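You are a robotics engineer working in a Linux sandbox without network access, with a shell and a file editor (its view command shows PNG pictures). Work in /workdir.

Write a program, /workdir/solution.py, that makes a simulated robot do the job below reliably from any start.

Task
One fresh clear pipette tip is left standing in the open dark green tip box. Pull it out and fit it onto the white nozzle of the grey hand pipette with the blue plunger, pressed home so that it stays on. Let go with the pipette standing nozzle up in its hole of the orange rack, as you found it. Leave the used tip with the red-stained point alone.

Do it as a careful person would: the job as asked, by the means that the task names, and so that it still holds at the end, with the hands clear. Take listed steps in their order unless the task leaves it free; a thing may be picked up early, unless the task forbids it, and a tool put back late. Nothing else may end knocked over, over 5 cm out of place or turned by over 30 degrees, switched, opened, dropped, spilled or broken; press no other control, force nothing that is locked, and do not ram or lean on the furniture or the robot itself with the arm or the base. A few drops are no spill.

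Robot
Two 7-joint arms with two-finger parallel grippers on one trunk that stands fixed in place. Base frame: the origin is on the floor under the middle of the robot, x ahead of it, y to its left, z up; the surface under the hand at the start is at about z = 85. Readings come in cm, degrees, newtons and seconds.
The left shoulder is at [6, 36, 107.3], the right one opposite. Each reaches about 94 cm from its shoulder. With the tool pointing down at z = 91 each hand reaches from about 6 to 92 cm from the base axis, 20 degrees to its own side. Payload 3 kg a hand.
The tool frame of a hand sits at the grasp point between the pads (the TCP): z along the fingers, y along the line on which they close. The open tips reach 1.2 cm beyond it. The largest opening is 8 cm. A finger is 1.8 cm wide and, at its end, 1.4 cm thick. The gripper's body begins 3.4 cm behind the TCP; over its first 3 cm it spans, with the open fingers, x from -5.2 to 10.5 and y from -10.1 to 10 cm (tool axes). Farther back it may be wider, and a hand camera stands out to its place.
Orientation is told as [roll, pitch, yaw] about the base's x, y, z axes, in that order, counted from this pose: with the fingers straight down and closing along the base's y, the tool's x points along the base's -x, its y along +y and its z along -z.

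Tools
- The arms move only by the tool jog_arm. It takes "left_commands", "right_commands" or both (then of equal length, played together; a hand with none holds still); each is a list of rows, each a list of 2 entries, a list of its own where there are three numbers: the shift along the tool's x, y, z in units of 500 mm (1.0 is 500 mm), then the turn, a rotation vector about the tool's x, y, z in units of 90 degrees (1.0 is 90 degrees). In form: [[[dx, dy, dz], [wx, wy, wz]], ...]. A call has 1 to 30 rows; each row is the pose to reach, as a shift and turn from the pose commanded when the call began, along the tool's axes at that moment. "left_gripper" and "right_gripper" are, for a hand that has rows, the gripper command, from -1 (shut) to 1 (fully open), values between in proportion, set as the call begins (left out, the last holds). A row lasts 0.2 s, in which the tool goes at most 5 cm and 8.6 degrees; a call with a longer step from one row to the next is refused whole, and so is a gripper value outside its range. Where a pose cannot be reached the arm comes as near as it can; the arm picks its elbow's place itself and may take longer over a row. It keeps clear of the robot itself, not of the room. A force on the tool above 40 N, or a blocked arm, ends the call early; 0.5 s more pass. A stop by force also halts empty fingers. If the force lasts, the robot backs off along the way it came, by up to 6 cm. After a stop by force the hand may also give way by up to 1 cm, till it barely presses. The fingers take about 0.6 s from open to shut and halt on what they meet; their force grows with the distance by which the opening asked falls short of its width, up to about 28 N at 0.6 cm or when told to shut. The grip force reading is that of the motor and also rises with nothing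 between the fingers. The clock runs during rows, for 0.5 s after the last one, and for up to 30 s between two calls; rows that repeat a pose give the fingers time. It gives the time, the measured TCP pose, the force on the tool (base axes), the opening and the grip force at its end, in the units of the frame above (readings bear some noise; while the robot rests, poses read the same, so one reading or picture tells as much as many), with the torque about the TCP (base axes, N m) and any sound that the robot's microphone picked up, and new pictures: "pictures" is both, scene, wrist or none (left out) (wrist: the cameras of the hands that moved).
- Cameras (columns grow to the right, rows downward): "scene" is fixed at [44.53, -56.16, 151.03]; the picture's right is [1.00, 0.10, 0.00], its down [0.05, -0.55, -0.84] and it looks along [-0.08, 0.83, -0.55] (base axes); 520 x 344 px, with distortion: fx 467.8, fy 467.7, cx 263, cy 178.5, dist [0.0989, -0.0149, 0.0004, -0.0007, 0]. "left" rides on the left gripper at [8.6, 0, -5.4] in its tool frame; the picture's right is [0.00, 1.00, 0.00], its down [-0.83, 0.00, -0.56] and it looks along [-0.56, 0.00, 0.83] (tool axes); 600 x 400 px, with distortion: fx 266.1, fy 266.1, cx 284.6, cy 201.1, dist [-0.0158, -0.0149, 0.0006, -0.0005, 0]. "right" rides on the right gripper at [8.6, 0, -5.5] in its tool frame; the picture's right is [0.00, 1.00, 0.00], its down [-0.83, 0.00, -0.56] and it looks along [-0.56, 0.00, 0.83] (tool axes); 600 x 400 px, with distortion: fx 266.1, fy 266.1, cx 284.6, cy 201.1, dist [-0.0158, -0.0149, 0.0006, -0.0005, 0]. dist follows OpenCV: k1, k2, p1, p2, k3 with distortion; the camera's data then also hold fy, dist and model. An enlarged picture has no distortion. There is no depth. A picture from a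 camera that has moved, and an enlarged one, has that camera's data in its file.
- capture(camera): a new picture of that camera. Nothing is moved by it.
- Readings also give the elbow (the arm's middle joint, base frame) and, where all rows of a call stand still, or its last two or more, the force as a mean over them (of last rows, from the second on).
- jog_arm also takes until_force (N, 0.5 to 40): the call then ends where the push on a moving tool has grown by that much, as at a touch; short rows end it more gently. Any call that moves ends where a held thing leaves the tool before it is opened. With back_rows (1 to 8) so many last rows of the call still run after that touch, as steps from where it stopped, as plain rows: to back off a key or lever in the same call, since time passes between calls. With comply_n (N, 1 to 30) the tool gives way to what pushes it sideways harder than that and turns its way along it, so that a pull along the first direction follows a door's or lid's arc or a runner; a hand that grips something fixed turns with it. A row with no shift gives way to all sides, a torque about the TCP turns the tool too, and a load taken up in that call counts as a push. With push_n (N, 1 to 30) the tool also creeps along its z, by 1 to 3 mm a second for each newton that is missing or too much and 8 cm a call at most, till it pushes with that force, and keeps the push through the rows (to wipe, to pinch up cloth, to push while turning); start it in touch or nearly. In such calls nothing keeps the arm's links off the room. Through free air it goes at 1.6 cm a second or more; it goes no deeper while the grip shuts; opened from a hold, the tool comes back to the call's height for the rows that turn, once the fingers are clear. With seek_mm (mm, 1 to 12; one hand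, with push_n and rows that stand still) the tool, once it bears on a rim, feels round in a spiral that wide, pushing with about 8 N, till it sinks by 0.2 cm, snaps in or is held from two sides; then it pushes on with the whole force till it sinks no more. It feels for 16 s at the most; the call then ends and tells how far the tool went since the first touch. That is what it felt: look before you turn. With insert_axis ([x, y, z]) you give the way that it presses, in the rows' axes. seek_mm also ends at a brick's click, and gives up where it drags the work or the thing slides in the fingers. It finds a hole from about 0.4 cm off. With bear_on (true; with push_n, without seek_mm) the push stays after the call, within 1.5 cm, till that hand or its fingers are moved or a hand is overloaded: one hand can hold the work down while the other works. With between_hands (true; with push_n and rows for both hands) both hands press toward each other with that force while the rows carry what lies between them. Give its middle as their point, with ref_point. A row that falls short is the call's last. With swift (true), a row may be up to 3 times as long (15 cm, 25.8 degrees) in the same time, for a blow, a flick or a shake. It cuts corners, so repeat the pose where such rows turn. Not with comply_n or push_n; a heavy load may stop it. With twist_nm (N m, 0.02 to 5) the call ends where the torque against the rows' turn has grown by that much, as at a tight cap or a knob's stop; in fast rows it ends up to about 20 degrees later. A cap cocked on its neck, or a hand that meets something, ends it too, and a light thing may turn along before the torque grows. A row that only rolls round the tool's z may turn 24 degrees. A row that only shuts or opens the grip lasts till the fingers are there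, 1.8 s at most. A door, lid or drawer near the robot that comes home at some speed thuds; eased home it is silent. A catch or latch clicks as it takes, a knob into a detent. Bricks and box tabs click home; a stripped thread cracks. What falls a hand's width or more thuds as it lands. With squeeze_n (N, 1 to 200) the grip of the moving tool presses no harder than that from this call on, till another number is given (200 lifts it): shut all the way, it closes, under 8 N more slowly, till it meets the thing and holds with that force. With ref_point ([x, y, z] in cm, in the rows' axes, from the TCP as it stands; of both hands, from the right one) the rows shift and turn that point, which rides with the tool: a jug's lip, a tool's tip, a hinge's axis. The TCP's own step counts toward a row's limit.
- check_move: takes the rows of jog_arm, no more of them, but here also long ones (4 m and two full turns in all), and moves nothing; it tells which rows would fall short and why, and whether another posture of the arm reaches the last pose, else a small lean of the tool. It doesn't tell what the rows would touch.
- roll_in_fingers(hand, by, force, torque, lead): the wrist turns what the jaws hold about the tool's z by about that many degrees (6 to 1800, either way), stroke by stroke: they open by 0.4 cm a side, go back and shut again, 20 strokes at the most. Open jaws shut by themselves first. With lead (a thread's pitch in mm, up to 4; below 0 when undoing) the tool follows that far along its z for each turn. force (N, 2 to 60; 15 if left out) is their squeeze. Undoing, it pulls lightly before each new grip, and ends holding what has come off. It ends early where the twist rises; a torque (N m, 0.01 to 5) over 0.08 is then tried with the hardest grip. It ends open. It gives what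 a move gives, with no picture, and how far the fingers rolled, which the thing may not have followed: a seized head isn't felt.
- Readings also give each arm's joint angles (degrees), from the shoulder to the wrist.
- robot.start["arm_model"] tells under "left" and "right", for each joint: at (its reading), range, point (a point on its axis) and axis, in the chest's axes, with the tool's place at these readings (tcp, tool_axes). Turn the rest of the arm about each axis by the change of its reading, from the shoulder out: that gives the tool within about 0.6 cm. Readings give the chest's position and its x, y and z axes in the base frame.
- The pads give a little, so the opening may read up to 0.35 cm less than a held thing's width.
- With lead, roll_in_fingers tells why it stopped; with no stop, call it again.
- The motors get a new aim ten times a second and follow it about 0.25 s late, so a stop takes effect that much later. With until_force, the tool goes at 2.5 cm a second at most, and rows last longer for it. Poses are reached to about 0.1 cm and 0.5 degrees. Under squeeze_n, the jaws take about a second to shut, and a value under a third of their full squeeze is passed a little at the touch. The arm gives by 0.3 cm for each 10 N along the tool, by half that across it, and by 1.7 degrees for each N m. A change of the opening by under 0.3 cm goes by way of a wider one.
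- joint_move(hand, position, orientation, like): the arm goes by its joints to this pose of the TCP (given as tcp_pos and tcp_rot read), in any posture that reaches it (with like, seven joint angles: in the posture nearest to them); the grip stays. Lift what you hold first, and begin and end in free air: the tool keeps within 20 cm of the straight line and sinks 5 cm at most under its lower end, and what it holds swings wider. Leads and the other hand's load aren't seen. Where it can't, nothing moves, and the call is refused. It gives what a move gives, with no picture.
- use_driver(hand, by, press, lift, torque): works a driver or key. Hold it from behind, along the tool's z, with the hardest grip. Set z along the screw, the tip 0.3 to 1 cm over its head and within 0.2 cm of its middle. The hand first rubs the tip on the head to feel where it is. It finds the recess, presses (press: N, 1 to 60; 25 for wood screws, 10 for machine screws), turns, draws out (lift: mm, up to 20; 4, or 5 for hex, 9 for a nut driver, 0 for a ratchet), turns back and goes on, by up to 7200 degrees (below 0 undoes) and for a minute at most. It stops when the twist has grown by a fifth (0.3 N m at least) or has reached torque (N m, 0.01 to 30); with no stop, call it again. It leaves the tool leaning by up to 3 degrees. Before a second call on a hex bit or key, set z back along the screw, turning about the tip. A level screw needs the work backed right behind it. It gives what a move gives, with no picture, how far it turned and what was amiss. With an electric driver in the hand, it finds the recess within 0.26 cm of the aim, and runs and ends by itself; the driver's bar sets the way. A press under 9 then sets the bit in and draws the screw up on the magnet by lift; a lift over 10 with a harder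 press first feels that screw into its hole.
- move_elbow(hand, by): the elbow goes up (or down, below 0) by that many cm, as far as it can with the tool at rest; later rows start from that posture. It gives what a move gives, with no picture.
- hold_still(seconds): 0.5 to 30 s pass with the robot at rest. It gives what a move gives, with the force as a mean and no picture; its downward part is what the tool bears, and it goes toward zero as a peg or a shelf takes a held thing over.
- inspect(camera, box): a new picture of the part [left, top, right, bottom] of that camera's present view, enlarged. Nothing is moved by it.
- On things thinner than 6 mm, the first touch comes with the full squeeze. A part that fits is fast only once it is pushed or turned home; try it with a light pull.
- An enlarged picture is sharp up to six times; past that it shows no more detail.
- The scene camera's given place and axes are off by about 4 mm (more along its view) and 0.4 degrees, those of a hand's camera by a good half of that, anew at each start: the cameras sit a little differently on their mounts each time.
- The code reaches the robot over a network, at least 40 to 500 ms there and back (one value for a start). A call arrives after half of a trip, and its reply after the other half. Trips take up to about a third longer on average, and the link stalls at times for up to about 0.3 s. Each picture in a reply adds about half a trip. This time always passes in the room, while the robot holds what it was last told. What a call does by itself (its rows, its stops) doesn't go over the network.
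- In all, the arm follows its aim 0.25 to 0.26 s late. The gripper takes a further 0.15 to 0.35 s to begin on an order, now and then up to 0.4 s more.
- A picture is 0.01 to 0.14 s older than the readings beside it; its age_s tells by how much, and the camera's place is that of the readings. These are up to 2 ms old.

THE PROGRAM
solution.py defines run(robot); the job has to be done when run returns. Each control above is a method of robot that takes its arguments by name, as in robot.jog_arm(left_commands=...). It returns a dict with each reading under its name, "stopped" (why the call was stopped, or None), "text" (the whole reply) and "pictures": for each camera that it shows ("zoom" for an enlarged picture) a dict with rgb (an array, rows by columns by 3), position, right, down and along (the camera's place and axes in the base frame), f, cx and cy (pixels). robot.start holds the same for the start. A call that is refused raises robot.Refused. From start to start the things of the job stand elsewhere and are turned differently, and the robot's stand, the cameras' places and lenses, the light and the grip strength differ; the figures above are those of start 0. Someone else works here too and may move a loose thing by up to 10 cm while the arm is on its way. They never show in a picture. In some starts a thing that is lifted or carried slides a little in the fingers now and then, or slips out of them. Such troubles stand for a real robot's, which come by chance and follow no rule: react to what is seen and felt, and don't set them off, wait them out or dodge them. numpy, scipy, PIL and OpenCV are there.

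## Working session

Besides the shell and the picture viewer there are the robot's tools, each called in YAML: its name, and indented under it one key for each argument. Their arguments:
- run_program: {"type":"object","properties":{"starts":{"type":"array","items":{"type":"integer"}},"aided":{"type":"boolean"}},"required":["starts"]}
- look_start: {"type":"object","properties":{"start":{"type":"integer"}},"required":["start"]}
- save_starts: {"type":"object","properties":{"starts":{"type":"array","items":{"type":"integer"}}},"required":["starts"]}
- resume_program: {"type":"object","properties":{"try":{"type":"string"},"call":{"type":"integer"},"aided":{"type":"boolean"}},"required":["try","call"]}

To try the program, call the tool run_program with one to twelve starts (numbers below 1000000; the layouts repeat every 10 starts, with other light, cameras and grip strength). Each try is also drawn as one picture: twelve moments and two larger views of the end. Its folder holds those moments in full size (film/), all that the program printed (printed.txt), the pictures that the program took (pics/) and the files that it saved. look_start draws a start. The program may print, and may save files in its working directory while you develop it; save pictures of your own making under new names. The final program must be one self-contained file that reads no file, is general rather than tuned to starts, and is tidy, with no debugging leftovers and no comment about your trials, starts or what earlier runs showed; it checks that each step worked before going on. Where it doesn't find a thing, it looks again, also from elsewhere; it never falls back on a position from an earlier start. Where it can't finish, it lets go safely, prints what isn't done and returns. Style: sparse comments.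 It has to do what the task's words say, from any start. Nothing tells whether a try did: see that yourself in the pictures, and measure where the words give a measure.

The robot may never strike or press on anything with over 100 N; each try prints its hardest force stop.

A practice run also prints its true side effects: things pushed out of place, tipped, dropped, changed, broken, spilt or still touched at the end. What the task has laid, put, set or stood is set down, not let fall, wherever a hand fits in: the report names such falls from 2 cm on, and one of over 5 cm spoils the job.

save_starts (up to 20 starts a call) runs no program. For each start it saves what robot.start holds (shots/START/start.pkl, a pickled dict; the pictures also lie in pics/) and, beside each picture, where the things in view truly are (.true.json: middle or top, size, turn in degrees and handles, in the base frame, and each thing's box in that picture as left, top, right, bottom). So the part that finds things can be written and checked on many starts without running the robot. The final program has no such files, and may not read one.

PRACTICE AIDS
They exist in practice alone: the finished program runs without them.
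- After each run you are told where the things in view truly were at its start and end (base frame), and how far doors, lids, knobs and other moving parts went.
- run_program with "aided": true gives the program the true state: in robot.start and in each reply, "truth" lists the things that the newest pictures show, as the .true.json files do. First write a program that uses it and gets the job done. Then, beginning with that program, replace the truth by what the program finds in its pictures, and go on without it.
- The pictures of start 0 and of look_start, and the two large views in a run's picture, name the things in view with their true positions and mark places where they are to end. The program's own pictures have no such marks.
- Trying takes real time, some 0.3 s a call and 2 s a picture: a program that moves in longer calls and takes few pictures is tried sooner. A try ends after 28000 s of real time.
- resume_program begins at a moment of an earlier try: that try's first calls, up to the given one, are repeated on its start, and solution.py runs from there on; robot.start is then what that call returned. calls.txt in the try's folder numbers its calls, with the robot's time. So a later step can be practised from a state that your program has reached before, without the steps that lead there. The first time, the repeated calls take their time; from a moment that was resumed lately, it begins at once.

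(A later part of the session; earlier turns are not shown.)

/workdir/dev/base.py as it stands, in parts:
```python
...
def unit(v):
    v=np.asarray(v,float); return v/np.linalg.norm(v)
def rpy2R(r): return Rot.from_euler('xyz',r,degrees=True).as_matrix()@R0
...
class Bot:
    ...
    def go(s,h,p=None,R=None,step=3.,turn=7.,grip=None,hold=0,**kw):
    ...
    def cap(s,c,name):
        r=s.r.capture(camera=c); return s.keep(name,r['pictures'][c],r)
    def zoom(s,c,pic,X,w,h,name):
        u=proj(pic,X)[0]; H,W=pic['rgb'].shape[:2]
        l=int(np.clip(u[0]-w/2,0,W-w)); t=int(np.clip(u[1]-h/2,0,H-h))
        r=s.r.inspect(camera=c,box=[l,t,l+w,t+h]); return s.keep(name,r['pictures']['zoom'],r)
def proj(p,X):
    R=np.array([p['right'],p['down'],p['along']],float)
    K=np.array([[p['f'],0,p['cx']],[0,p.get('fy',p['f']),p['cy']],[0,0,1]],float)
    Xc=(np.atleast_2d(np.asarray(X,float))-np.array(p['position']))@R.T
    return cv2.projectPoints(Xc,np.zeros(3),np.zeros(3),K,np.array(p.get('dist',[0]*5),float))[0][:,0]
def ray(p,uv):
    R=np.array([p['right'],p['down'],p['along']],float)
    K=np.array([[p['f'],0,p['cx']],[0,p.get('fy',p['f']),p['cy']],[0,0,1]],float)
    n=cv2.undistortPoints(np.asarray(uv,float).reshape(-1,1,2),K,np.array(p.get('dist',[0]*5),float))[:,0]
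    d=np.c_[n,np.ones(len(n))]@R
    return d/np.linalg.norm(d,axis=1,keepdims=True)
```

run_program:
  starts: [0]
  aided: true

```text
start 0: the program ran to its end; ended at 20 s after 20 calls; force stops 0; side effects: none; picture: runs/003_start0/film.png
truly, at the start (base frame, cm): hand pipette middle [46.0, -1.6, 96.7], turned -90.0 degrees; glass vial middle [67.0, -11.6, 94.3], turned -110.0 degrees; glass vial middle [67.0, -13.2, 94.3], turned -73.0 degrees; glass vial middle [67.0, -16.4, 94.3], turned -99.0 degrees; glass vial middle [69.1, -11.6, 94.3], turned -107.0 degrees; glass vial middle [69.1, -13.2, 94.3], turned -70.0 degrees; fresh pipette tip middle [62.2, 23.0, 91.2], turned -90.0 degrees; glass vial middle [67.0, -21.3, 94.3], turned -88.0 degrees; glass vial middle [71.1, -11.6, 94.3], turned -104.0 degrees; glass vial middle [71.1, -13.2, 94.3], turned -67.0 degrees; glass vial middle [69.1, -21.3, 94.3], turned -85.0 degrees; tube rack middle [46.0, -10.0, 87.7], turned -90.0 degrees; glass vial middle [73.2, -13.2, 94.3], turned -64.0 degrees; vial rack middle [70.1, -18.5, 93.0], turned -90.0 degrees; glass vial middle [67.0, -26.1, 94.3], turned -77.0 degrees; carboy cap middle [75.5, 46.7, 103.4], turned -90.0 degrees
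truly, at the end (base frame, cm): hand pipette middle [46.0, -1.6, 96.7], turned -90.0 degrees; fresh pipette tip middle [62.2, 23.0, 91.2], turned -90.0 degrees; carboy cap middle [75.5, 46.7, 103.4], turned -90.0 degrees; dispensing stand middle [46.0, 47.5, 98.0], turned -90.0 degrees; tip box middle [64.6, 28.2, 89.5], turned -90.0 degrees; tip box lid middle [73.5, 28.2, 96.7], turned to 110.0 degrees (shut 0.0, open 115.0)
truly, parts that move: pipette plunger slides from 0 (shut) to 14 (open) mm: -0 at the start, -0 to -0 on the way, -0 at the end; tip box lid turns from 0 (shut) to 115 (open) degrees: 110 at the start, 110 to 110 on the way, 110 at the end
1, -35.53, 139.92] None
go right t 3.7 [37.05, -1.62, 106.07] [0.1, -19.8, -0.2] F [0.0, 0.0, -0.8] [0.03, -0.02, 0.0] w 8.0 0.1 q [27.9, -21.1, 23.3, 145.2, -10.4, 42.0, 57.9] el [0.67, -35.2, 139.38] None
{'position': array([ 27.19,  -1.49, 108.32]), 'right': array([0.0014, 1.    , 0.0014]), 'down': array([ 0.5874, -0.0019,  0.8093]), 'along': array([ 8.093e-01, -3.000e-04, -5.874e-01]), 'f': 1048.2, 'cx': 306.0, 'cy': 380.4, 'age_s': 0.048, 'rgb': (396, 600, 3)}
go right t 6.1 [38.11, -1.67, 104.04] [-0.3, -55.1, 0.3] F [0.1, -0.3, -0.3] [0.0, 0.05, 0.01] w 8.0 0.1 q [-3.5, -33.3, 55.8, 154.0, -56.7, 19.5, 106.0] el [-6.97, -28.38, 136.37] None
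go right t 9.1 [36.7, -1.57, 119.98] [0.2, -0.2, 0.2] F [0.0, 0.4, 0.8] [0.04, 0.02, -0.01] w 8.0 0.1 q [33.0, -18.8, 13.1, 119.2, 4.3, 78.8, 44.4] el [2.84, -36.05, 139.74] None
go right t 11.3 [52.17, -0.0, 125.02] [0.1, 0.1, 44.8] F [0.8, 0.2, 0.1] [-0.03, 0.0, 0.03] w 8.0 0.1 q [30.8, 5.6, 7.6, 85.2, -0.7, 89.3, -6.4] el [15.21, -29.1, 137.98] None
go right t 13.6 [56.98, 7.98, 111.97] [0.0, -10.0, 60.1] F [0.2, 0.0, 0.0] [-0.01, 0.01, 0.02] w 8.0 0.1 q [31.0, 15.4, 10.2, 93.8, 0.8, 61.6, -19.8] el [19.19, -26.18, 135.68] None
go right t 16.0 [52.09, 0.06, 124.91] [0.0, 0.1, 44.9] F [0.8, -0.2, -0.9] [-0.01, 0.04, -0.01] w 8.0 0.1 q [30.1, 5.5, 8.5, 85.4, -0.8, 89.3, -6.3] el [15.07, -29.14, 137.89] None
go right t 18.3 [45.07, -19.93, 129.95] [-0.2, -50.1, 30.1] F [0.4, 0.6, -1.2] [-0.03, -0.02, -0.03] w 8.0 0.0 q [26.3, -49.2, -4.1, 147.7, 5.3, 31.8, -11.1] el [-10.57, -44.58, 134.3] None
go right t 20.2 [45.02, -19.92, 135.01] [-2.3, -85.0, 32.5] F [-0.1, -0.2, 0.4] [0.01, 0.0, 0.02] w 8.0 0.0 q [39.7, -49.8, -12.6, 159.3, 8.0, -15.6, -17.4] el [-7.44, -49.42, 133.69] None
t: 20.2
left_tcp_pos: [40.12, 27.25, 124.56]
left_tcp_rot: [0.0, 0.0, 0.0]
left_force: [0.3, 0.2, -0.5]
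left_ft_torque: [0.03, 0.0, 0.04]
left_gripper_width: 8.0
left_finger_force: 0.1
left_joint angles: [3.2, -36.8, 7.7, 127.3, 4.6, 89.3, 9.3]
left_elbow: [-6.55, 35.62, 137.44]
right_tcp_pos: [45.02, -19.92, 135.01]
right_tcp_rot: [-2.3, -85.0, 32.5]
right_force: [-0.1, -0.2, 0.4]
right_ft_torque: [0.01, 0.0, 0.02]
right_gripper_width: 8.0
right_finger_force: 0.0
right_joint angles: [39.7, -49.8, -12.6, 159.3, 8.0, -15.6, -17.4]
right_elbow: [-7.44, -49.42, 133.69]
right joints allow a turn about the tool's z of: [200.0, -270.0]
chest position: [-0.01, 0.01, 107.29]
chest axes: [[1.0, 0.0, 0.0001], [0.0, 1.0, 0.0], [-0.0001, 0.0, 1.0]]
```

```bash
cd /workdir; ls runs/003_start0 runs/003_start0/*/; cat > dev/tile.py <<'E'
import sys,cv2,numpy as np,os
out=sys.argv[1]; cols=int(sys.argv[2]); W,H=[int(a) for a in sys.argv[3].split('x')]
ims=[]
for f in sys.argv[4:]:
    im=cv2.imread(f); s=min(W/im.shape[1],H/im.shape[0]); im=cv2.resize(im,None,fx=s,fy=s,interpolation=cv2.INTER_AREA if s<1 else cv2.INTER_CUBIC)
    c=np.zeros((H,W,3),np.uint8); c[:im.shape[0],:im.shape[1]]=im[:H,:W]
    cv2.putText(c,os.path.basename(f)[:-4],(4,16),0,0.55,(0,0,255),2); ims.append(c)
while len(ims)%cols: ims.append(np.zeros((H,W,3),np.uint8))
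cv2.imwrite(out,np.vstack([np.hstack(ims[i:i+cols]) for i in range(0,len(ims),cols)]))
E
python3 dev/tile.py dev/t.png 3 600x400 runs/003_start0/x_*.png; grep -n "'f'" runs/003_start0/printed.txt | cut -c1-400; cat runs/003_start0/calls.txt | cut -c1-200
```

```text
runs/003_start0:
calls.txt
film
film.png
log.pkl
pics
printed.txt
solution.py
x_r1.png
x_r1z.png
x_r2.png
x_r2y.png
x_r2z.png
x_r3.png
x_r4.png
x_r4z.png
x_r5.png
x_r6.png
x_s_pip.png

runs/003_start0/film/:
00_0s.png
01_0s.png
02_6s.png
03_6s.png
04_6s.png
05_11s.png
06_11s.png
07_18s.png
08_18s.png
09_18s.png
10_20s.png
11_20s.png

runs/003_start0/pics/:
000_left.json
000_left.png
000_right.json
000_right.png
000_scene.json
000_scene.png
001_zoom.json
001_zoom.png
004_right.json
004_right.png
005_zoom.json
005_zoom.png
008_right.json
008_right.png
009_zoom.json
009_zoom.png
010_zoom.json
010_zoom.png
014_right.json
014_right.png
016_right.json
016_right.png
017_zoom.json
017_zoom.png
021_right.json
021_right.png
023_right.json
023_right.png
2:{'position': array([ 44.53, -56.16, 151.03]), 'right': array([0.9951, 0.0988, 0.    ]), 'down': array([ 0.0542, -0.5455, -0.8364]), 'along': array([-0.0827,  0.8323, -0.5481]), 'f': 1371.8, 'cx': 137.3, 'cy': -133.1, 'age_s': 0.05, 'rgb': (347, 520, 3)}
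5:{'position': array([ 27.19,  -1.49, 108.32]), 'right': array([0.0014, 1.    , 0.0014]), 'down': array([ 0.5874, -0.0019,  0.8093]), 'along': array([ 8.093e-01, -3.000e-04, -5.874e-01]), 'f': 1048.2, 'cx': 306.0, 'cy': 380.4, 'age_s': 0.048, 'rgb': (396, 600, 3)}
1 0.1 s inspect
2 2.0 s jog_arm
3 3.7 s jog_arm
4 3.9 s capture
5 4.1 s inspect
6 6.1 s jog_arm
7 6.2 s capture
8 6.5 s inspect
9 6.7 s inspect
10 9.1 s jog_arm
11 11.3 s jog_arm
12 11.5 s capture
13 13.6 s jog_arm
14 13.8 s capture
15 14.1 s inspect
16 16.0 s jog_arm
17 18.3 s jog_arm
18 18.4 s capture
19 20.2 s jog_arm
20 20.3 s capture
```

View /workdir/dev/t.png

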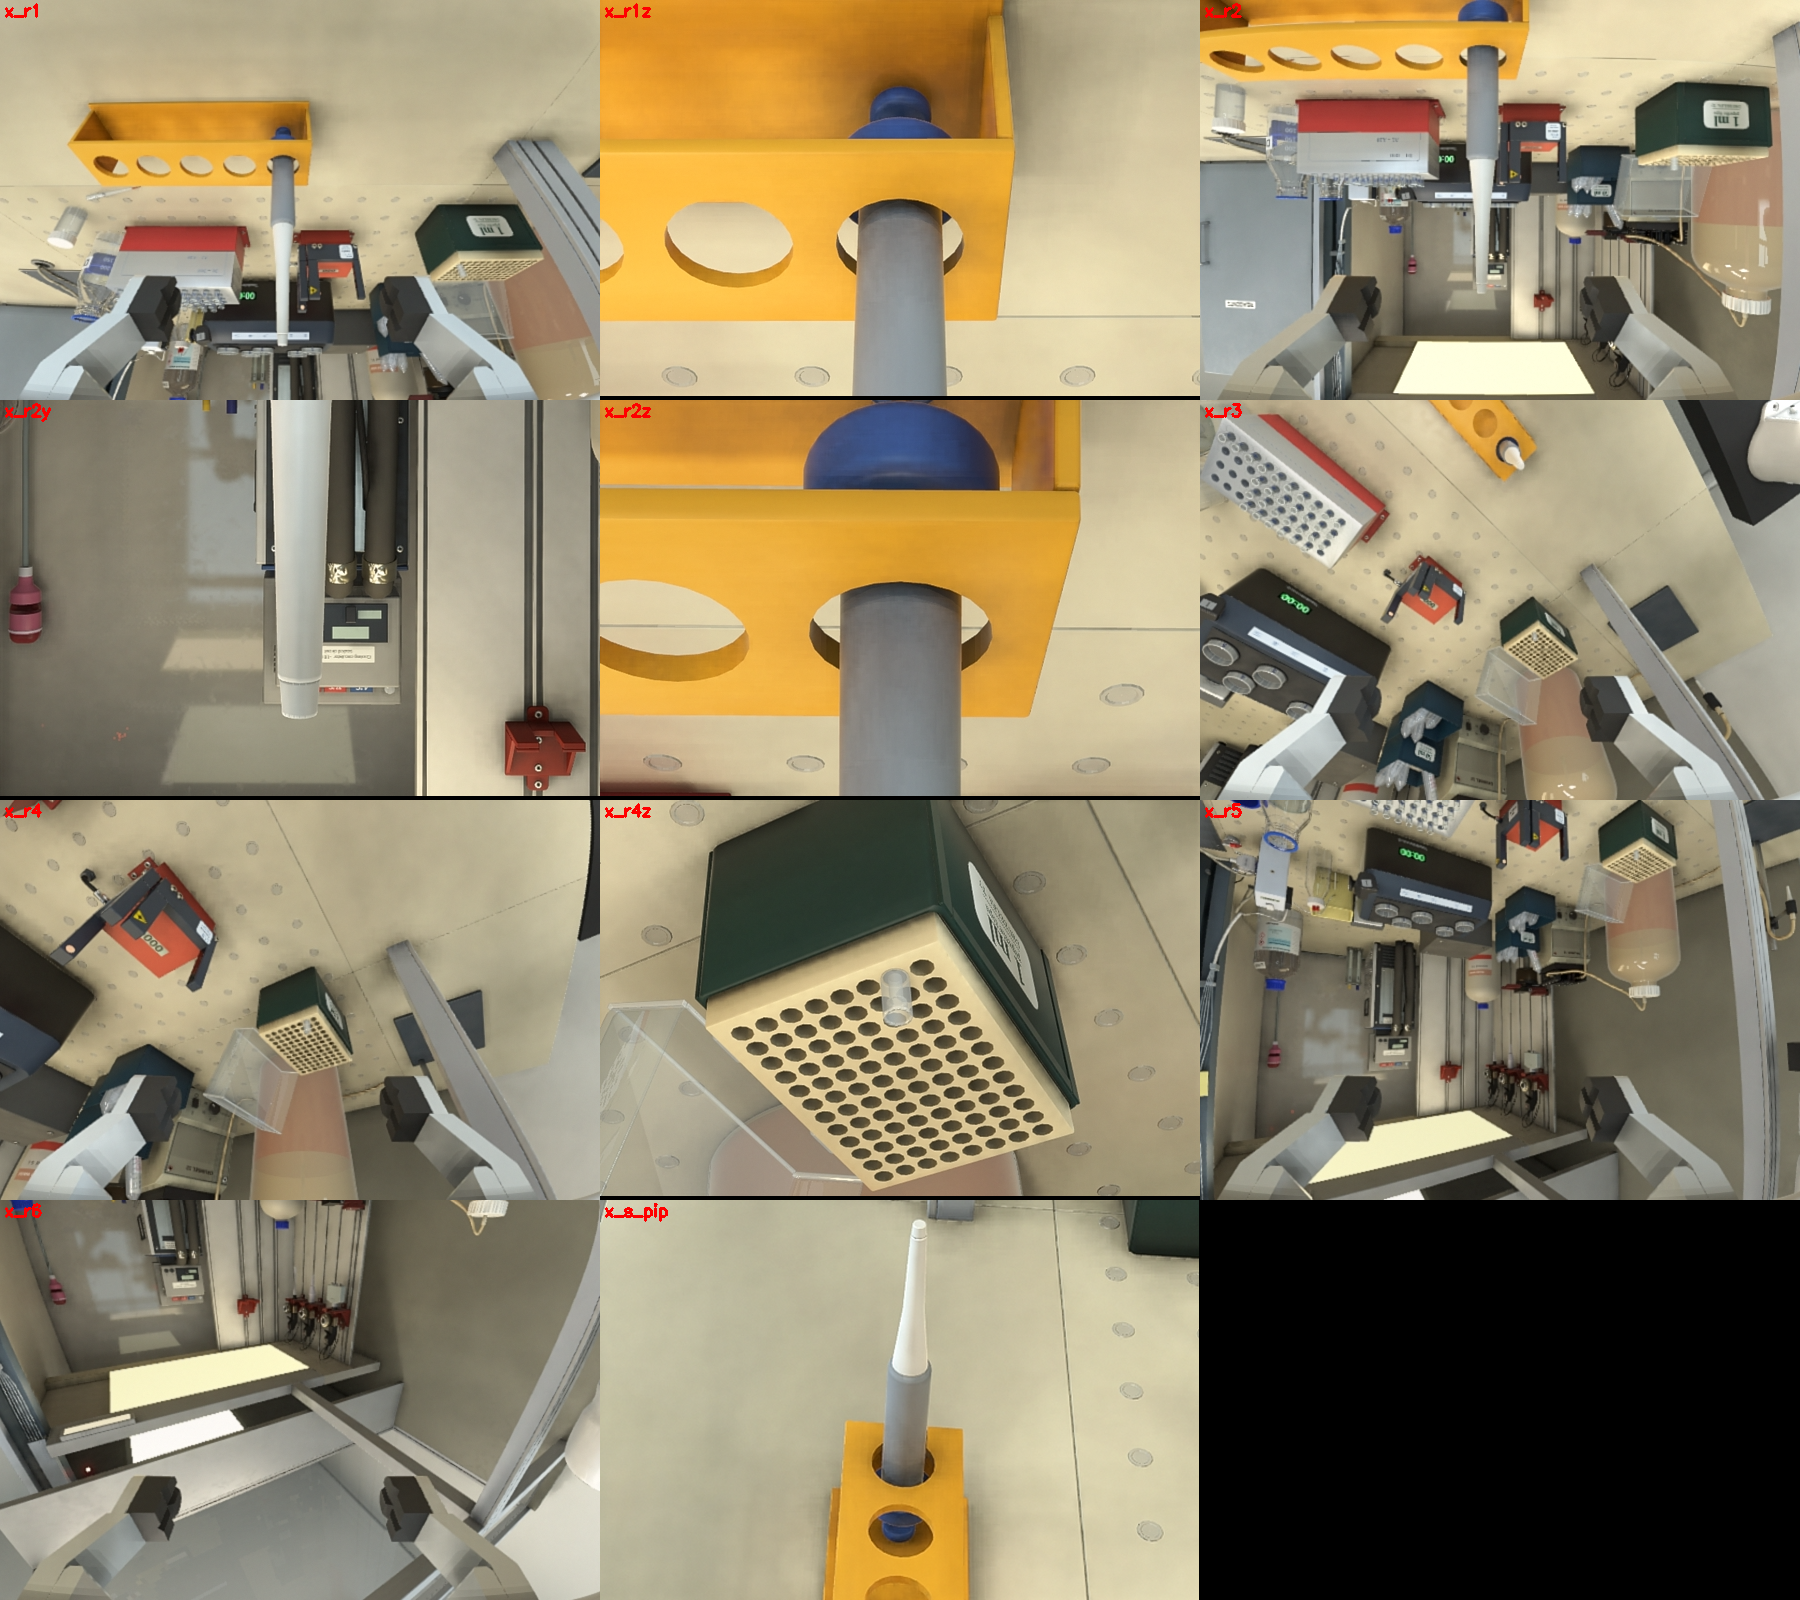

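```bash
cd /workdir; cat > dev/e2.py <<'E'
def run(robot):
    b=Bot(robot); P=robot.start['pictures']
    b.zoom('scene',P['scene'],[67,4,91],150,100,'s_red')
    b.zoom('scene',P['scene'],[52,25,89],150,100,'s_post')
    b.zoom('right',P['right'],[67,4,91],150,100,'r_red')
    b.zoom('right',P['right'],[50,25,89],150,100,'r_post')
    b.zoom('left',P['left'],[50,25,89],150,100,'l_post')
    b.go('right',[52,0,125],rpy2R([0,0,45]))
    b.go('right',[57,8,112],rpy2R([0,-10,60]))
    p=b.cap('right','r4')
    b.zoom('right',p,[67,4,91],270,180,'r4_red')
    b.zoom('right',p,[50,25,89],150,100,'r4_post')
    b.zoom('right',p,[70,28,95],210,140,'r4_box')
E
cat dev/base.py dev/e2.py > solution.py
```

```text
(no output)
```

run_program:
  starts: [0]
  aided: true

```text
start 0: the program ran to its end; ended at 6 s after 11 calls; force stops 0; side effects: none; picture: runs/004_start0/film.png
truly, at the start (base frame, cm): hand pipette middle [46.0, -1.6, 96.7], turned -90.0 degrees; glass vial middle [67.0, -11.6, 94.3], turned -110.0 degrees; glass vial middle [67.0, -13.2, 94.3], turned -73.0 degrees; glass vial middle [67.0, -16.4, 94.3], turned -99.0 degrees; glass vial middle [69.1, -11.6, 94.3], turned -107.0 degrees; glass vial middle [69.1, -13.2, 94.3], turned -70.0 degrees; fresh pipette tip middle [62.2, 23.0, 91.2], turned -90.0 degrees; glass vial middle [67.0, -21.3, 94.3], turned -88.0 degrees; glass vial middle [71.1, -11.6, 94.3], turned -104.0 degrees; glass vial middle [71.1, -13.2, 94.3], turned -67.0 degrees; glass vial middle [69.1, -21.3, 94.3], turned -85.0 degrees; tube rack middle [46.0, -10.0, 87.7], turned -90.0 degrees; glass vial middle [73.2, -13.2, 94.3], turned -64.0 degrees; vial rack middle [70.1, -18.5, 93.0], turned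 -90.0 degrees; glass vial middle [67.0, -26.1, 94.3], turned -77.0 degrees; carboy cap middle [75.5, 46.7, 103.4], turned -90.0 degrees
truly, at the end (base frame, cm): hand pipette middle [46.0, -1.6, 96.7], turned -90.0 degrees; fresh pipette tip middle [62.2, 23.0, 91.2], turned -90.0 degrees; glass vial middle [67.0, -11.6, 94.3], turned -110.0 degrees; glass vial middle [69.1, -11.6, 94.3], turned -107.0 degrees; glass vial middle [67.0, -13.2, 94.3], turned -73.0 degrees; glass vial middle [71.1, -11.6, 94.3], turned -104.0 degrees; pipette plunger middle [46.0, -1.6, 85.7], slid to -0.0 (shut 0.0, open 1.4); tip box lid middle [73.5, 28.2, 96.7], turned to 110.0 degrees (shut 0.0, open 115.0); glass vial middle [69.1, -13.2, 94.3], turned -70.0 degrees; tip box middle [64.6, 28.2, 89.5], turned -90.0 degrees; glass vial middle [71.1, -13.2, 94.3], turned -67.0 degrees; glass vial middle [67.0, -16.4, 94.3], turned -99.0 degrees; glass vial middle [73.2, -13.2, 94.3], turned -64.0 degrees; tube rack middle [46.0, -10.0, 87.7], turned -90.0 degrees; vial rack middle [70.1, -18.5, 93.0], turned -90.0 degrees; glass vial middle [67.0, -21.3, 94.3], turned -88.0 degrees
truly, parts that move: pipette plunger slides from 0 (shut) to 14 (open) mm: -0 at the start, -0 to -0 on the way, -0 at the end; tip box lid turns from 0 (shut) to 115 (open) degrees: 110 at the start, 110 to 110 on the way, 110 at the end
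go right t 3.3 [51.98, 0.09, 124.96] [0.0, 0.1, 45.1] F [0.1, 0.1, 0.0] [-0.01, -0.02, 0.01] w 8.0 0.1 q [29.4, 5.4, 9.4, 85.5, -0.9, 89.2, -6.4] el [14.96, -29.6, 138.03] None
go right t 5.2 [56.99, 8.05, 111.99] [0.0, -9.8, 60.0] F [0.6, -0.6, 0.3] [-0.02, -0.02, -0.01] w 8.0 0.1 q [29.7, 15.8, 11.7, 93.3, 0.1, 62.0, -19.3] el [19.26, -26.6, 135.43] None
```

```bash
cd /workdir; python3 dev/tile.py dev/t.png 3 600x400 runs/004_start0/x_*.png; python3 -c "
import pickle
for n,p,_,_ in pickle.load(open('runs/004_start0/log.pkl','rb')): print(n,p['rgb'].shape)"
```

```text
s_red (347, 520, 3)
s_post (347, 520, 3)
r_red (396, 600, 3)
r_post (396, 600, 3)
l_post (396, 600, 3)
r4 (400, 600, 3)
r4_red (396, 600, 3)
r4_post (396, 600, 3)
r4_box (396, 600, 3)
```

View /workdir/dev/t.png

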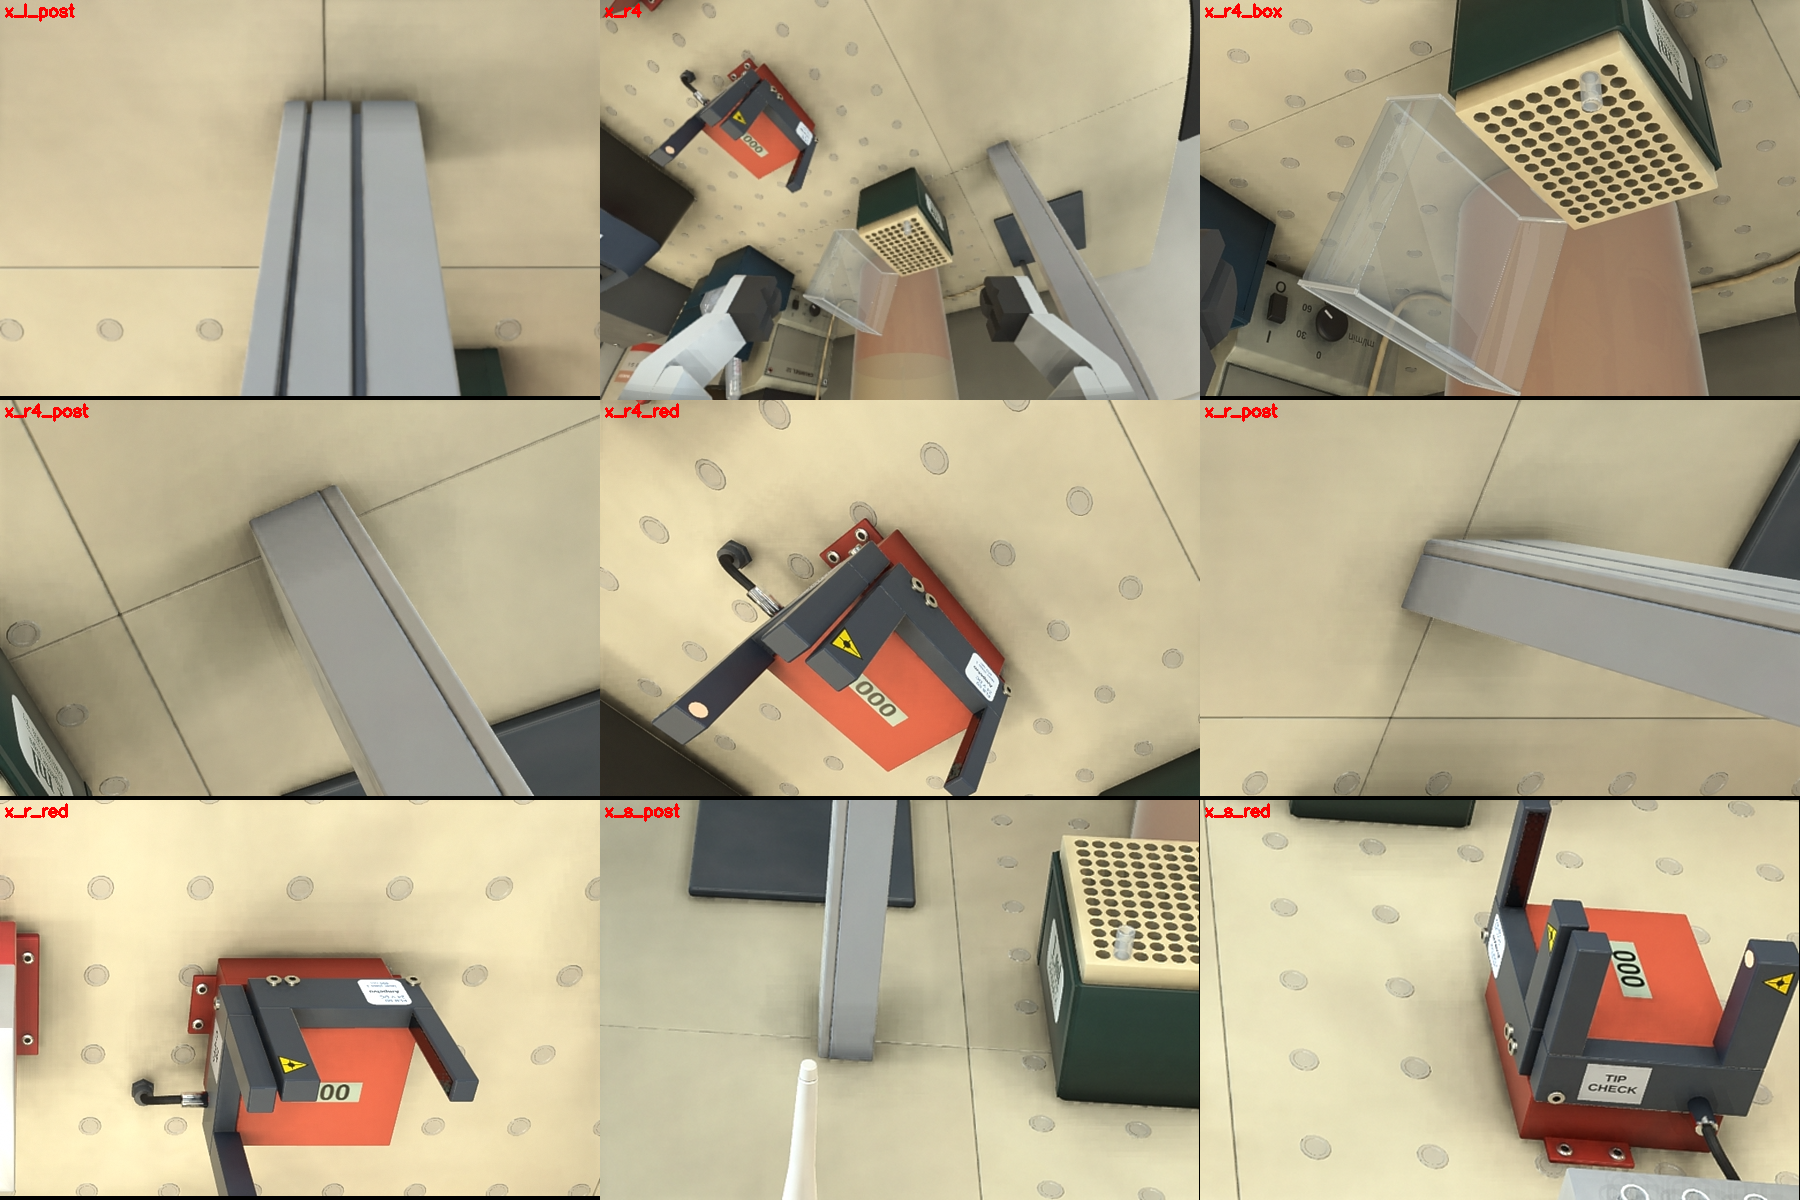

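```bash
cd /workdir; cat > dev/tri.py <<'E'
from base import *
L={n:p for n,p,_,_ in pickle.load(open('../runs/004_start0/log.pkl','rb'))}
L.update({n:p for n,p,_,_ in pickle.load(open('../runs/003_start0/log.pkl','rb')) if n!='r4'})
def onz(n,uv,z=85):
    p=L[n]; d=ray(p,uv)[0]; return np.round(p['position']+d*(z-p['position'][2])/d[2],2)
def onx(n,uv,x):
    p=L[n]; d=ray(p,uv)[0]; return np.round(p['position']+d*(x-p['position'][0])/d[0],2)
def tri(*a):
    A=np.zeros((3,3));B=np.zeros(3)
    for n,uv in a:
        p=L[n]; d=ray(p,uv)[0]; M=np.eye(3)-np.outer(d,d); A+=M;B+=M@p['position']
    return np.round(np.linalg.solve(A,B),2)
print('post',onz('l_post',(285,102)),onz('l_post',(417,102)),onz('r4_post',(250,122)),onz('r4_post',(335,85)),onz('r_post',(203,207)),onz('r_post',(226,141)))
print('prong y+',tri(('r_red',(264,290)),('r4_red',(360,388))))
print('prong mid',tri(('r_red',(300,288)),('r4_red',(228,268)),('s_red',(368,112))))
print('prong mid2',tri(('r_red',(260,298)),('r4_red',(184,240)),('s_red',(391,142))))
print('prong x+',tri(('r4_red',(72,328)),('s_red',(572,150))))
print('hole',onz('r2z',(210,232),90.5),onz('r2z',(392,232),90.5))
print('body',onx('r2z',(241,232),46),onx('r2z',(362,232),46),'dome',onx('r2z',(204,85),46),onx('r2z',(399,85),46))
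print('nozzle',[onx('r2y',u,46) for u in [(282,314),(317,314),(279,283),(320,283),(277,278),(322,278),(272,0),(330,0)]])
print('grey top',[onx('r2',u,46) for u in [(270,160),(295,160),(266,150),(298,150)]])
print('button',[onx('r1z',u,46) for u in [(270,108),(331,108)]])
E
cd dev; python3 tri.py
```

```text
post [47.15 24.12 85.  ] [47.15 29.91 85.  ] [50.34 24.42 85.  ] [47.45 24.4  85.  ] [50.25 24.31 85.  ] [47.39 24.19 85.  ]
prong y+ [ 43.16  -7.29 129.46]
prong mid [69.99  3.57 95.24]
prong mid2 [70.68  1.88 95.03]
prong x+ [79.28  2.01 95.27]
hole [46.08 -3.19 90.5 ] [ 4.604e+01 -6.000e-02  9.050e+01]
body [46.   -2.65 90.54] [46.   -0.58 90.53] dome [46.  -3.3 88. ] [4.600e+01 4.000e-02 8.798e+01]
nozzle [array([ 46.  ,  -1.93, 105.89]), array([ 46.  ,  -1.36, 105.89]), array([ 46.  ,  -1.98, 105.38]), array([ 46.  ,  -1.31, 105.38]), array([ 46.  ,  -2.01, 105.3 ]), array([ 46.  ,  -1.28, 105.3 ]), array([ 46.  ,  -2.12, 100.74]), array([ 46.  ,  -1.16, 100.73])]
grey top [array([46.  , -2.45, 97.3 ]), array([46.  , -0.82, 97.29]), array([46.  , -2.71, 96.65]), array([46.  , -0.62, 96.64])]
button [array([46.  , -2.47, 85.47]), array([46.  , -0.8 , 85.47])]
```

View /workdir/runs/003_start0/film.png

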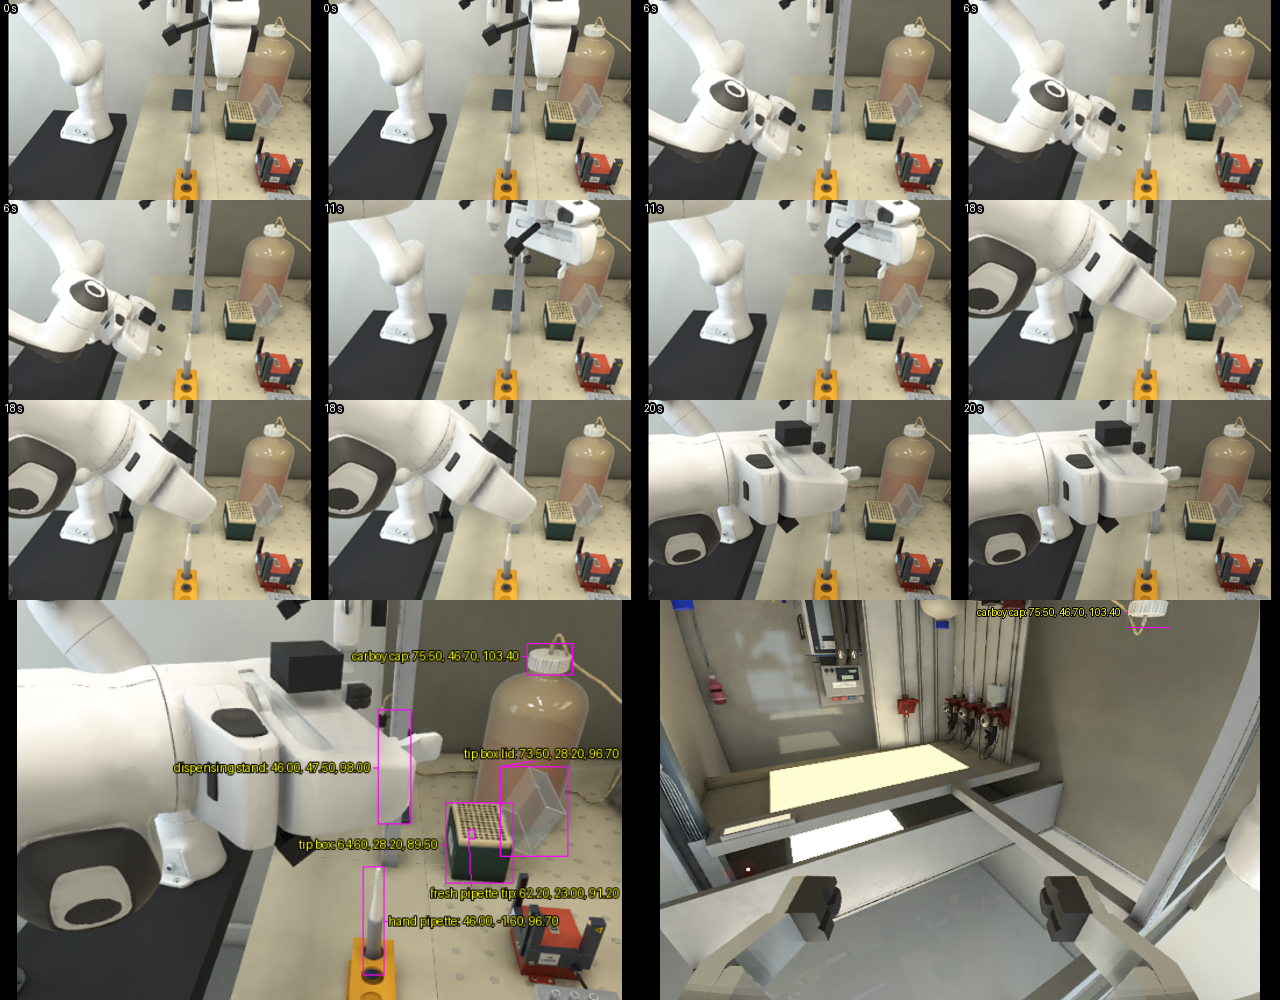

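```bash
cd /workdir; cat > dev/kin.py <<'E'
from base import *
A=[0,0,0,8.25,-8.25,0,8.8]; D=[0,0,31.6,0,38.4,0,0]; AL=np.radians([0,-90,90,90,-90,90,90])
LO=np.array([-164,-99,-164,6,-164,-33,-209.]); HI=np.array([164,99,164,174,164,179,119.])
def toq(h,r):
    s=1 if h=='right' else -1
    return np.radians([s*r[0],r[1],s*r[2],-r[3],s*r[4],180-r[5],s*r[6]])
def frames(h,r):
    q=toq(h,r); T=np.eye(4); T[:3,3]=[6,-36 if h=='right' else 36,107.3]; out=[]
    for a,d,al,t in zip(A,D,AL,q):
        ca,sa,c,s=np.cos(al),np.sin(al),np.cos(t),np.sin(t)
        T=T@np.array([[c,-s,0,a],[s*ca,c*ca,-sa,-d*sa],[s*sa,c*sa,ca,d*ca],[0,0,0,1]]); out.append(T)
    out.append(T@np.array([[-1,0,0,0],[0,-1,0,0],[0,0,1,20.7],[0,0,0,1.]]))
    return out
SP={2:[(0,0,-6,5.5),(0,0,-10,6),(8,6,0,5.5),(8,2,0,5.5)],
    3:[(0,0,2,5.5),(0,0,6,5.5),(-8,9.5,0,5.8),(-8,6,0,5.5)],
    4:[(0,4.5,0,5),(0,8.2,0,5),(0,0,-22,5.6),(0,0,-26,5.6),(0,4.5,-18,4.5)]+[(x,y,z,2.4) for x in(-1.2,1.2) for y,z in[(8,-14),(8.5,-11),(9,-8),(9.5,-5)]],
    5:[(0,0,0.5,5),(4.4,0,0.5,5),(8.8,4,0,4.6),(8.8,0,0,4.6),(8.8,-3,0,4.6)],
    6:[(0,0,7,4.6),(5,1.2,8.2,2.4),(5,-1.2,8.2,2.4),(7,1.2,8.5,2),(7,-1.2,8.5,2)],
    7:[(0,y,z,r) for y in(-8,-5,-2,2,5,8) for z,r in[(-8.6,2.8),(-5.6,2.3)]]+[(8.9,0,-5.8,2.2),(6,0,-7,1),(4,0,-8,1),(-3.8,0,-5.5,2)]}
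def spheres(h,r):
    F=frames(h,r); C=[];Rr=[];K=[]
    for k,l in SP.items():
        a=np.array(l,float); C.append(a[:,:3]@F[k][:3,:3].T+F[k][:3,3]); Rr.append(a[:,3]); K+= [k]*len(a)
    return np.vstack(C),np.concatenate(Rr),np.array(K)
def jac(F,h):
    s=1 if h=='right' else -1
    sg=np.array([s,1,s,-1,s,-1,s]); p=F[7][:3,3]
    Z=np.array([f[:3,2] for f in F[:7]])*sg[:,None]; O=np.array([f[:3,3] for f in F[:7]])
    return np.vstack([np.cross(Z,p-O).T,Z.T])
def ik_all(h,p,R,n=72):
    """all postures, sampled by joint 7"""
    S=np.array([6,-36 if h=='right' else 36,107.3]); s=1 if h=='right' else -1; out=[]
    L1,L2=np.hypot(31.6,8.25),np.hypot(38.4,8.25); b1,b2=np.arctan2(8.25,31.6),np.arctan2(8.25,38.4)
    for r7 in np.linspace(LO[6],HI[6],n):
        t=np.radians(s*r7); x7,y7,z7=-R[:,0],-R[:,1],R[:,2]
        x6=np.cos(t)*x7-np.sin(t)*y7; z6=np.cross(z7,x6)
        W=p-20.7*z7-8.8*x6; d=np.linalg.norm(W-S); u=(W-S)/d
        if d>L1+L2 or d<15: continue
        bend=np.pi-np.arccos((L1**2+L2**2-d*d)/(2*L1*L2)); g=np.arccos((L2**2+d*d-L1**2)/(2*L2*d))
        for sb in (1,-1):
            r4=sb*bend+b1+b2; ga=sb*g+b2
            if not LO[3]<np.degrees(r4)<HI[3]: continue
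            ux,uz=u@x6,u@z7; m=np.hypot(ux,uz)
            if np.cos(ga)>m: continue
            for sg in(1,-1):
                ph=np.arctan2(ux,uz)+sg*np.arccos(np.cos(ga)/m); r6=(np.degrees(ph)+90)%360-90
                if not LO[5]<r6<HI[5]: continue
                z5=np.sin(ph)*x6+np.cos(ph)*z7
                ax=unit(np.cross(u,z5))*np.sign(ga)
                z3=Rot.from_rotvec(-ax*r4).apply(z5)
                q5=np.arctan2(np.cross(-ax,z6)@z5,-ax@z6)
                for s2 in(1,-1):
                    q2=s2*np.arccos(z3[2]); q1=np.arctan2(s2*z3[1],s2*z3[0]); a2=np.array([-np.sin(q1),np.cos(q1),0])
                    q3=np.arctan2(np.cross(a2,ax)@z3,a2@ax)
                    r=np.array([*np.degrees([s*q1,q2,s*q3,r4,s*q5]),r6,r7])
                    if (r>=LO).all() and (r<=HI).all(): out.append(r)
    return out
if __name__=='__main__':
    ims=[]
    for sn in (0,1,2,4,8,9):
        st=pickle.load(open(f'../shots/{sn}/start.pkl','rb')); p=st['pictures']['scene']; im=cv2.resize(p['rgb'][:,:,::-1],None,fx=2,fy=2)
        for h in('left','right'):
            r=st['arm_model'][h]['at']; F=frames(h,r); print(np.round(F[7][:3,3]-st[h+'_tcp_pos'],2),np.round(F[3][:3,3]-st[h+'_elbow'],2),np.round(np.diag(F[7]),3))
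            sol=ik_all(h,F[7][:3,3],F[7][:3,:3],329); print(len(sol),max(np.abs(frames(h,x)[7]-F[7]).max() for x in sol),min(np.abs(x-r).max() for x in sol))
            C,Rr,K=spheres(h,r)
            for c,rr in zip(C,Rr):
                z=(c-p['position'])@p['along']
                if z>10:
                    u=proj(p,c)[0]*2
                    if abs(u).max()<3000: cv2.circle(im,(int(u[0]),int(u[1])),int(2*p['f']*rr/z),(0,0,255),1)
        ims.append(cv2.resize(im,(780,516)))
    cv2.imwrite('t.png',np.vstack([np.hstack(ims[i:i+2]) for i in(0,2,4)]))
E
cd dev; python3 kin.py
```

```text
[-0.01  0.02 -0.01] [ 0.12 -0.02  0.06] [-1.  1. -1.  1.]
291 5.684341886080802e-14 0.7463519488573742
[ 0.02  0.02 -0.  ] [ 0.   -0.09  0.23] [-1.  1. -1.  1.]
257 1.4210854715202004e-13 2.5994565360064783
[-0.02  0.01  0.02] [ 0.02 -0.02 -0.17] [-1.  1. -1.  1.]
332 8.526512829121202e-14 0.48698980491186816
[-0.01 -0.    0.  ] [ 0.23 -0.1   0.42] [-1.  1. -1.  1.]
210 8.526512829121202e-14 5.629477891056657
[ 0.01 -0.01 -0.01] [ 0.2  -0.02 -0.05] [-1.  1. -1.  1.]
214 1.7053025658242404e-13 6.4212648261541485
[ 0.   -0.01 -0.01] [-0.19 -0.12  0.04] [-1.  1. -1.  1.]
271 5.684341886080802e-14 1.415801889491033
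[0.02 0.03 0.01] [-0.02 -0.21 -0.13] [-1.  1. -1.  1.]
259 7.105427357601002e-14 0.5146451731967758
[ 0.02  0.01 -0.  ] [ 0.13 -0.22 -0.  ] [-1.  1. -1.  1.]
188 1.9895196601282805e-13 39.039843446518155
[-0. -0. -0.] [-0.09 -0.19  0.21] [-1.  1. -1.  1.]
234 1.9895196601282805e-13 19.549138631046397
[-0.01 -0.01 -0.01] [ 0.19 -0.07 -0.16] [-1.  1. -1.  1.]
290 5.684341886080802e-14 0.8602326133675804
[0.02 0.01 0.  ] [-0.33  0.17 -0.07] [-1.  1. -1.  1.]
343 5.684341886080802e-14 0.9900272128294283
[ 0.01 -0.01  0.01] [ 0.06  0.01 -0.05] [-1.  1. -1.  1.]
226 8.526512829121202e-14 1.854213232878795
```

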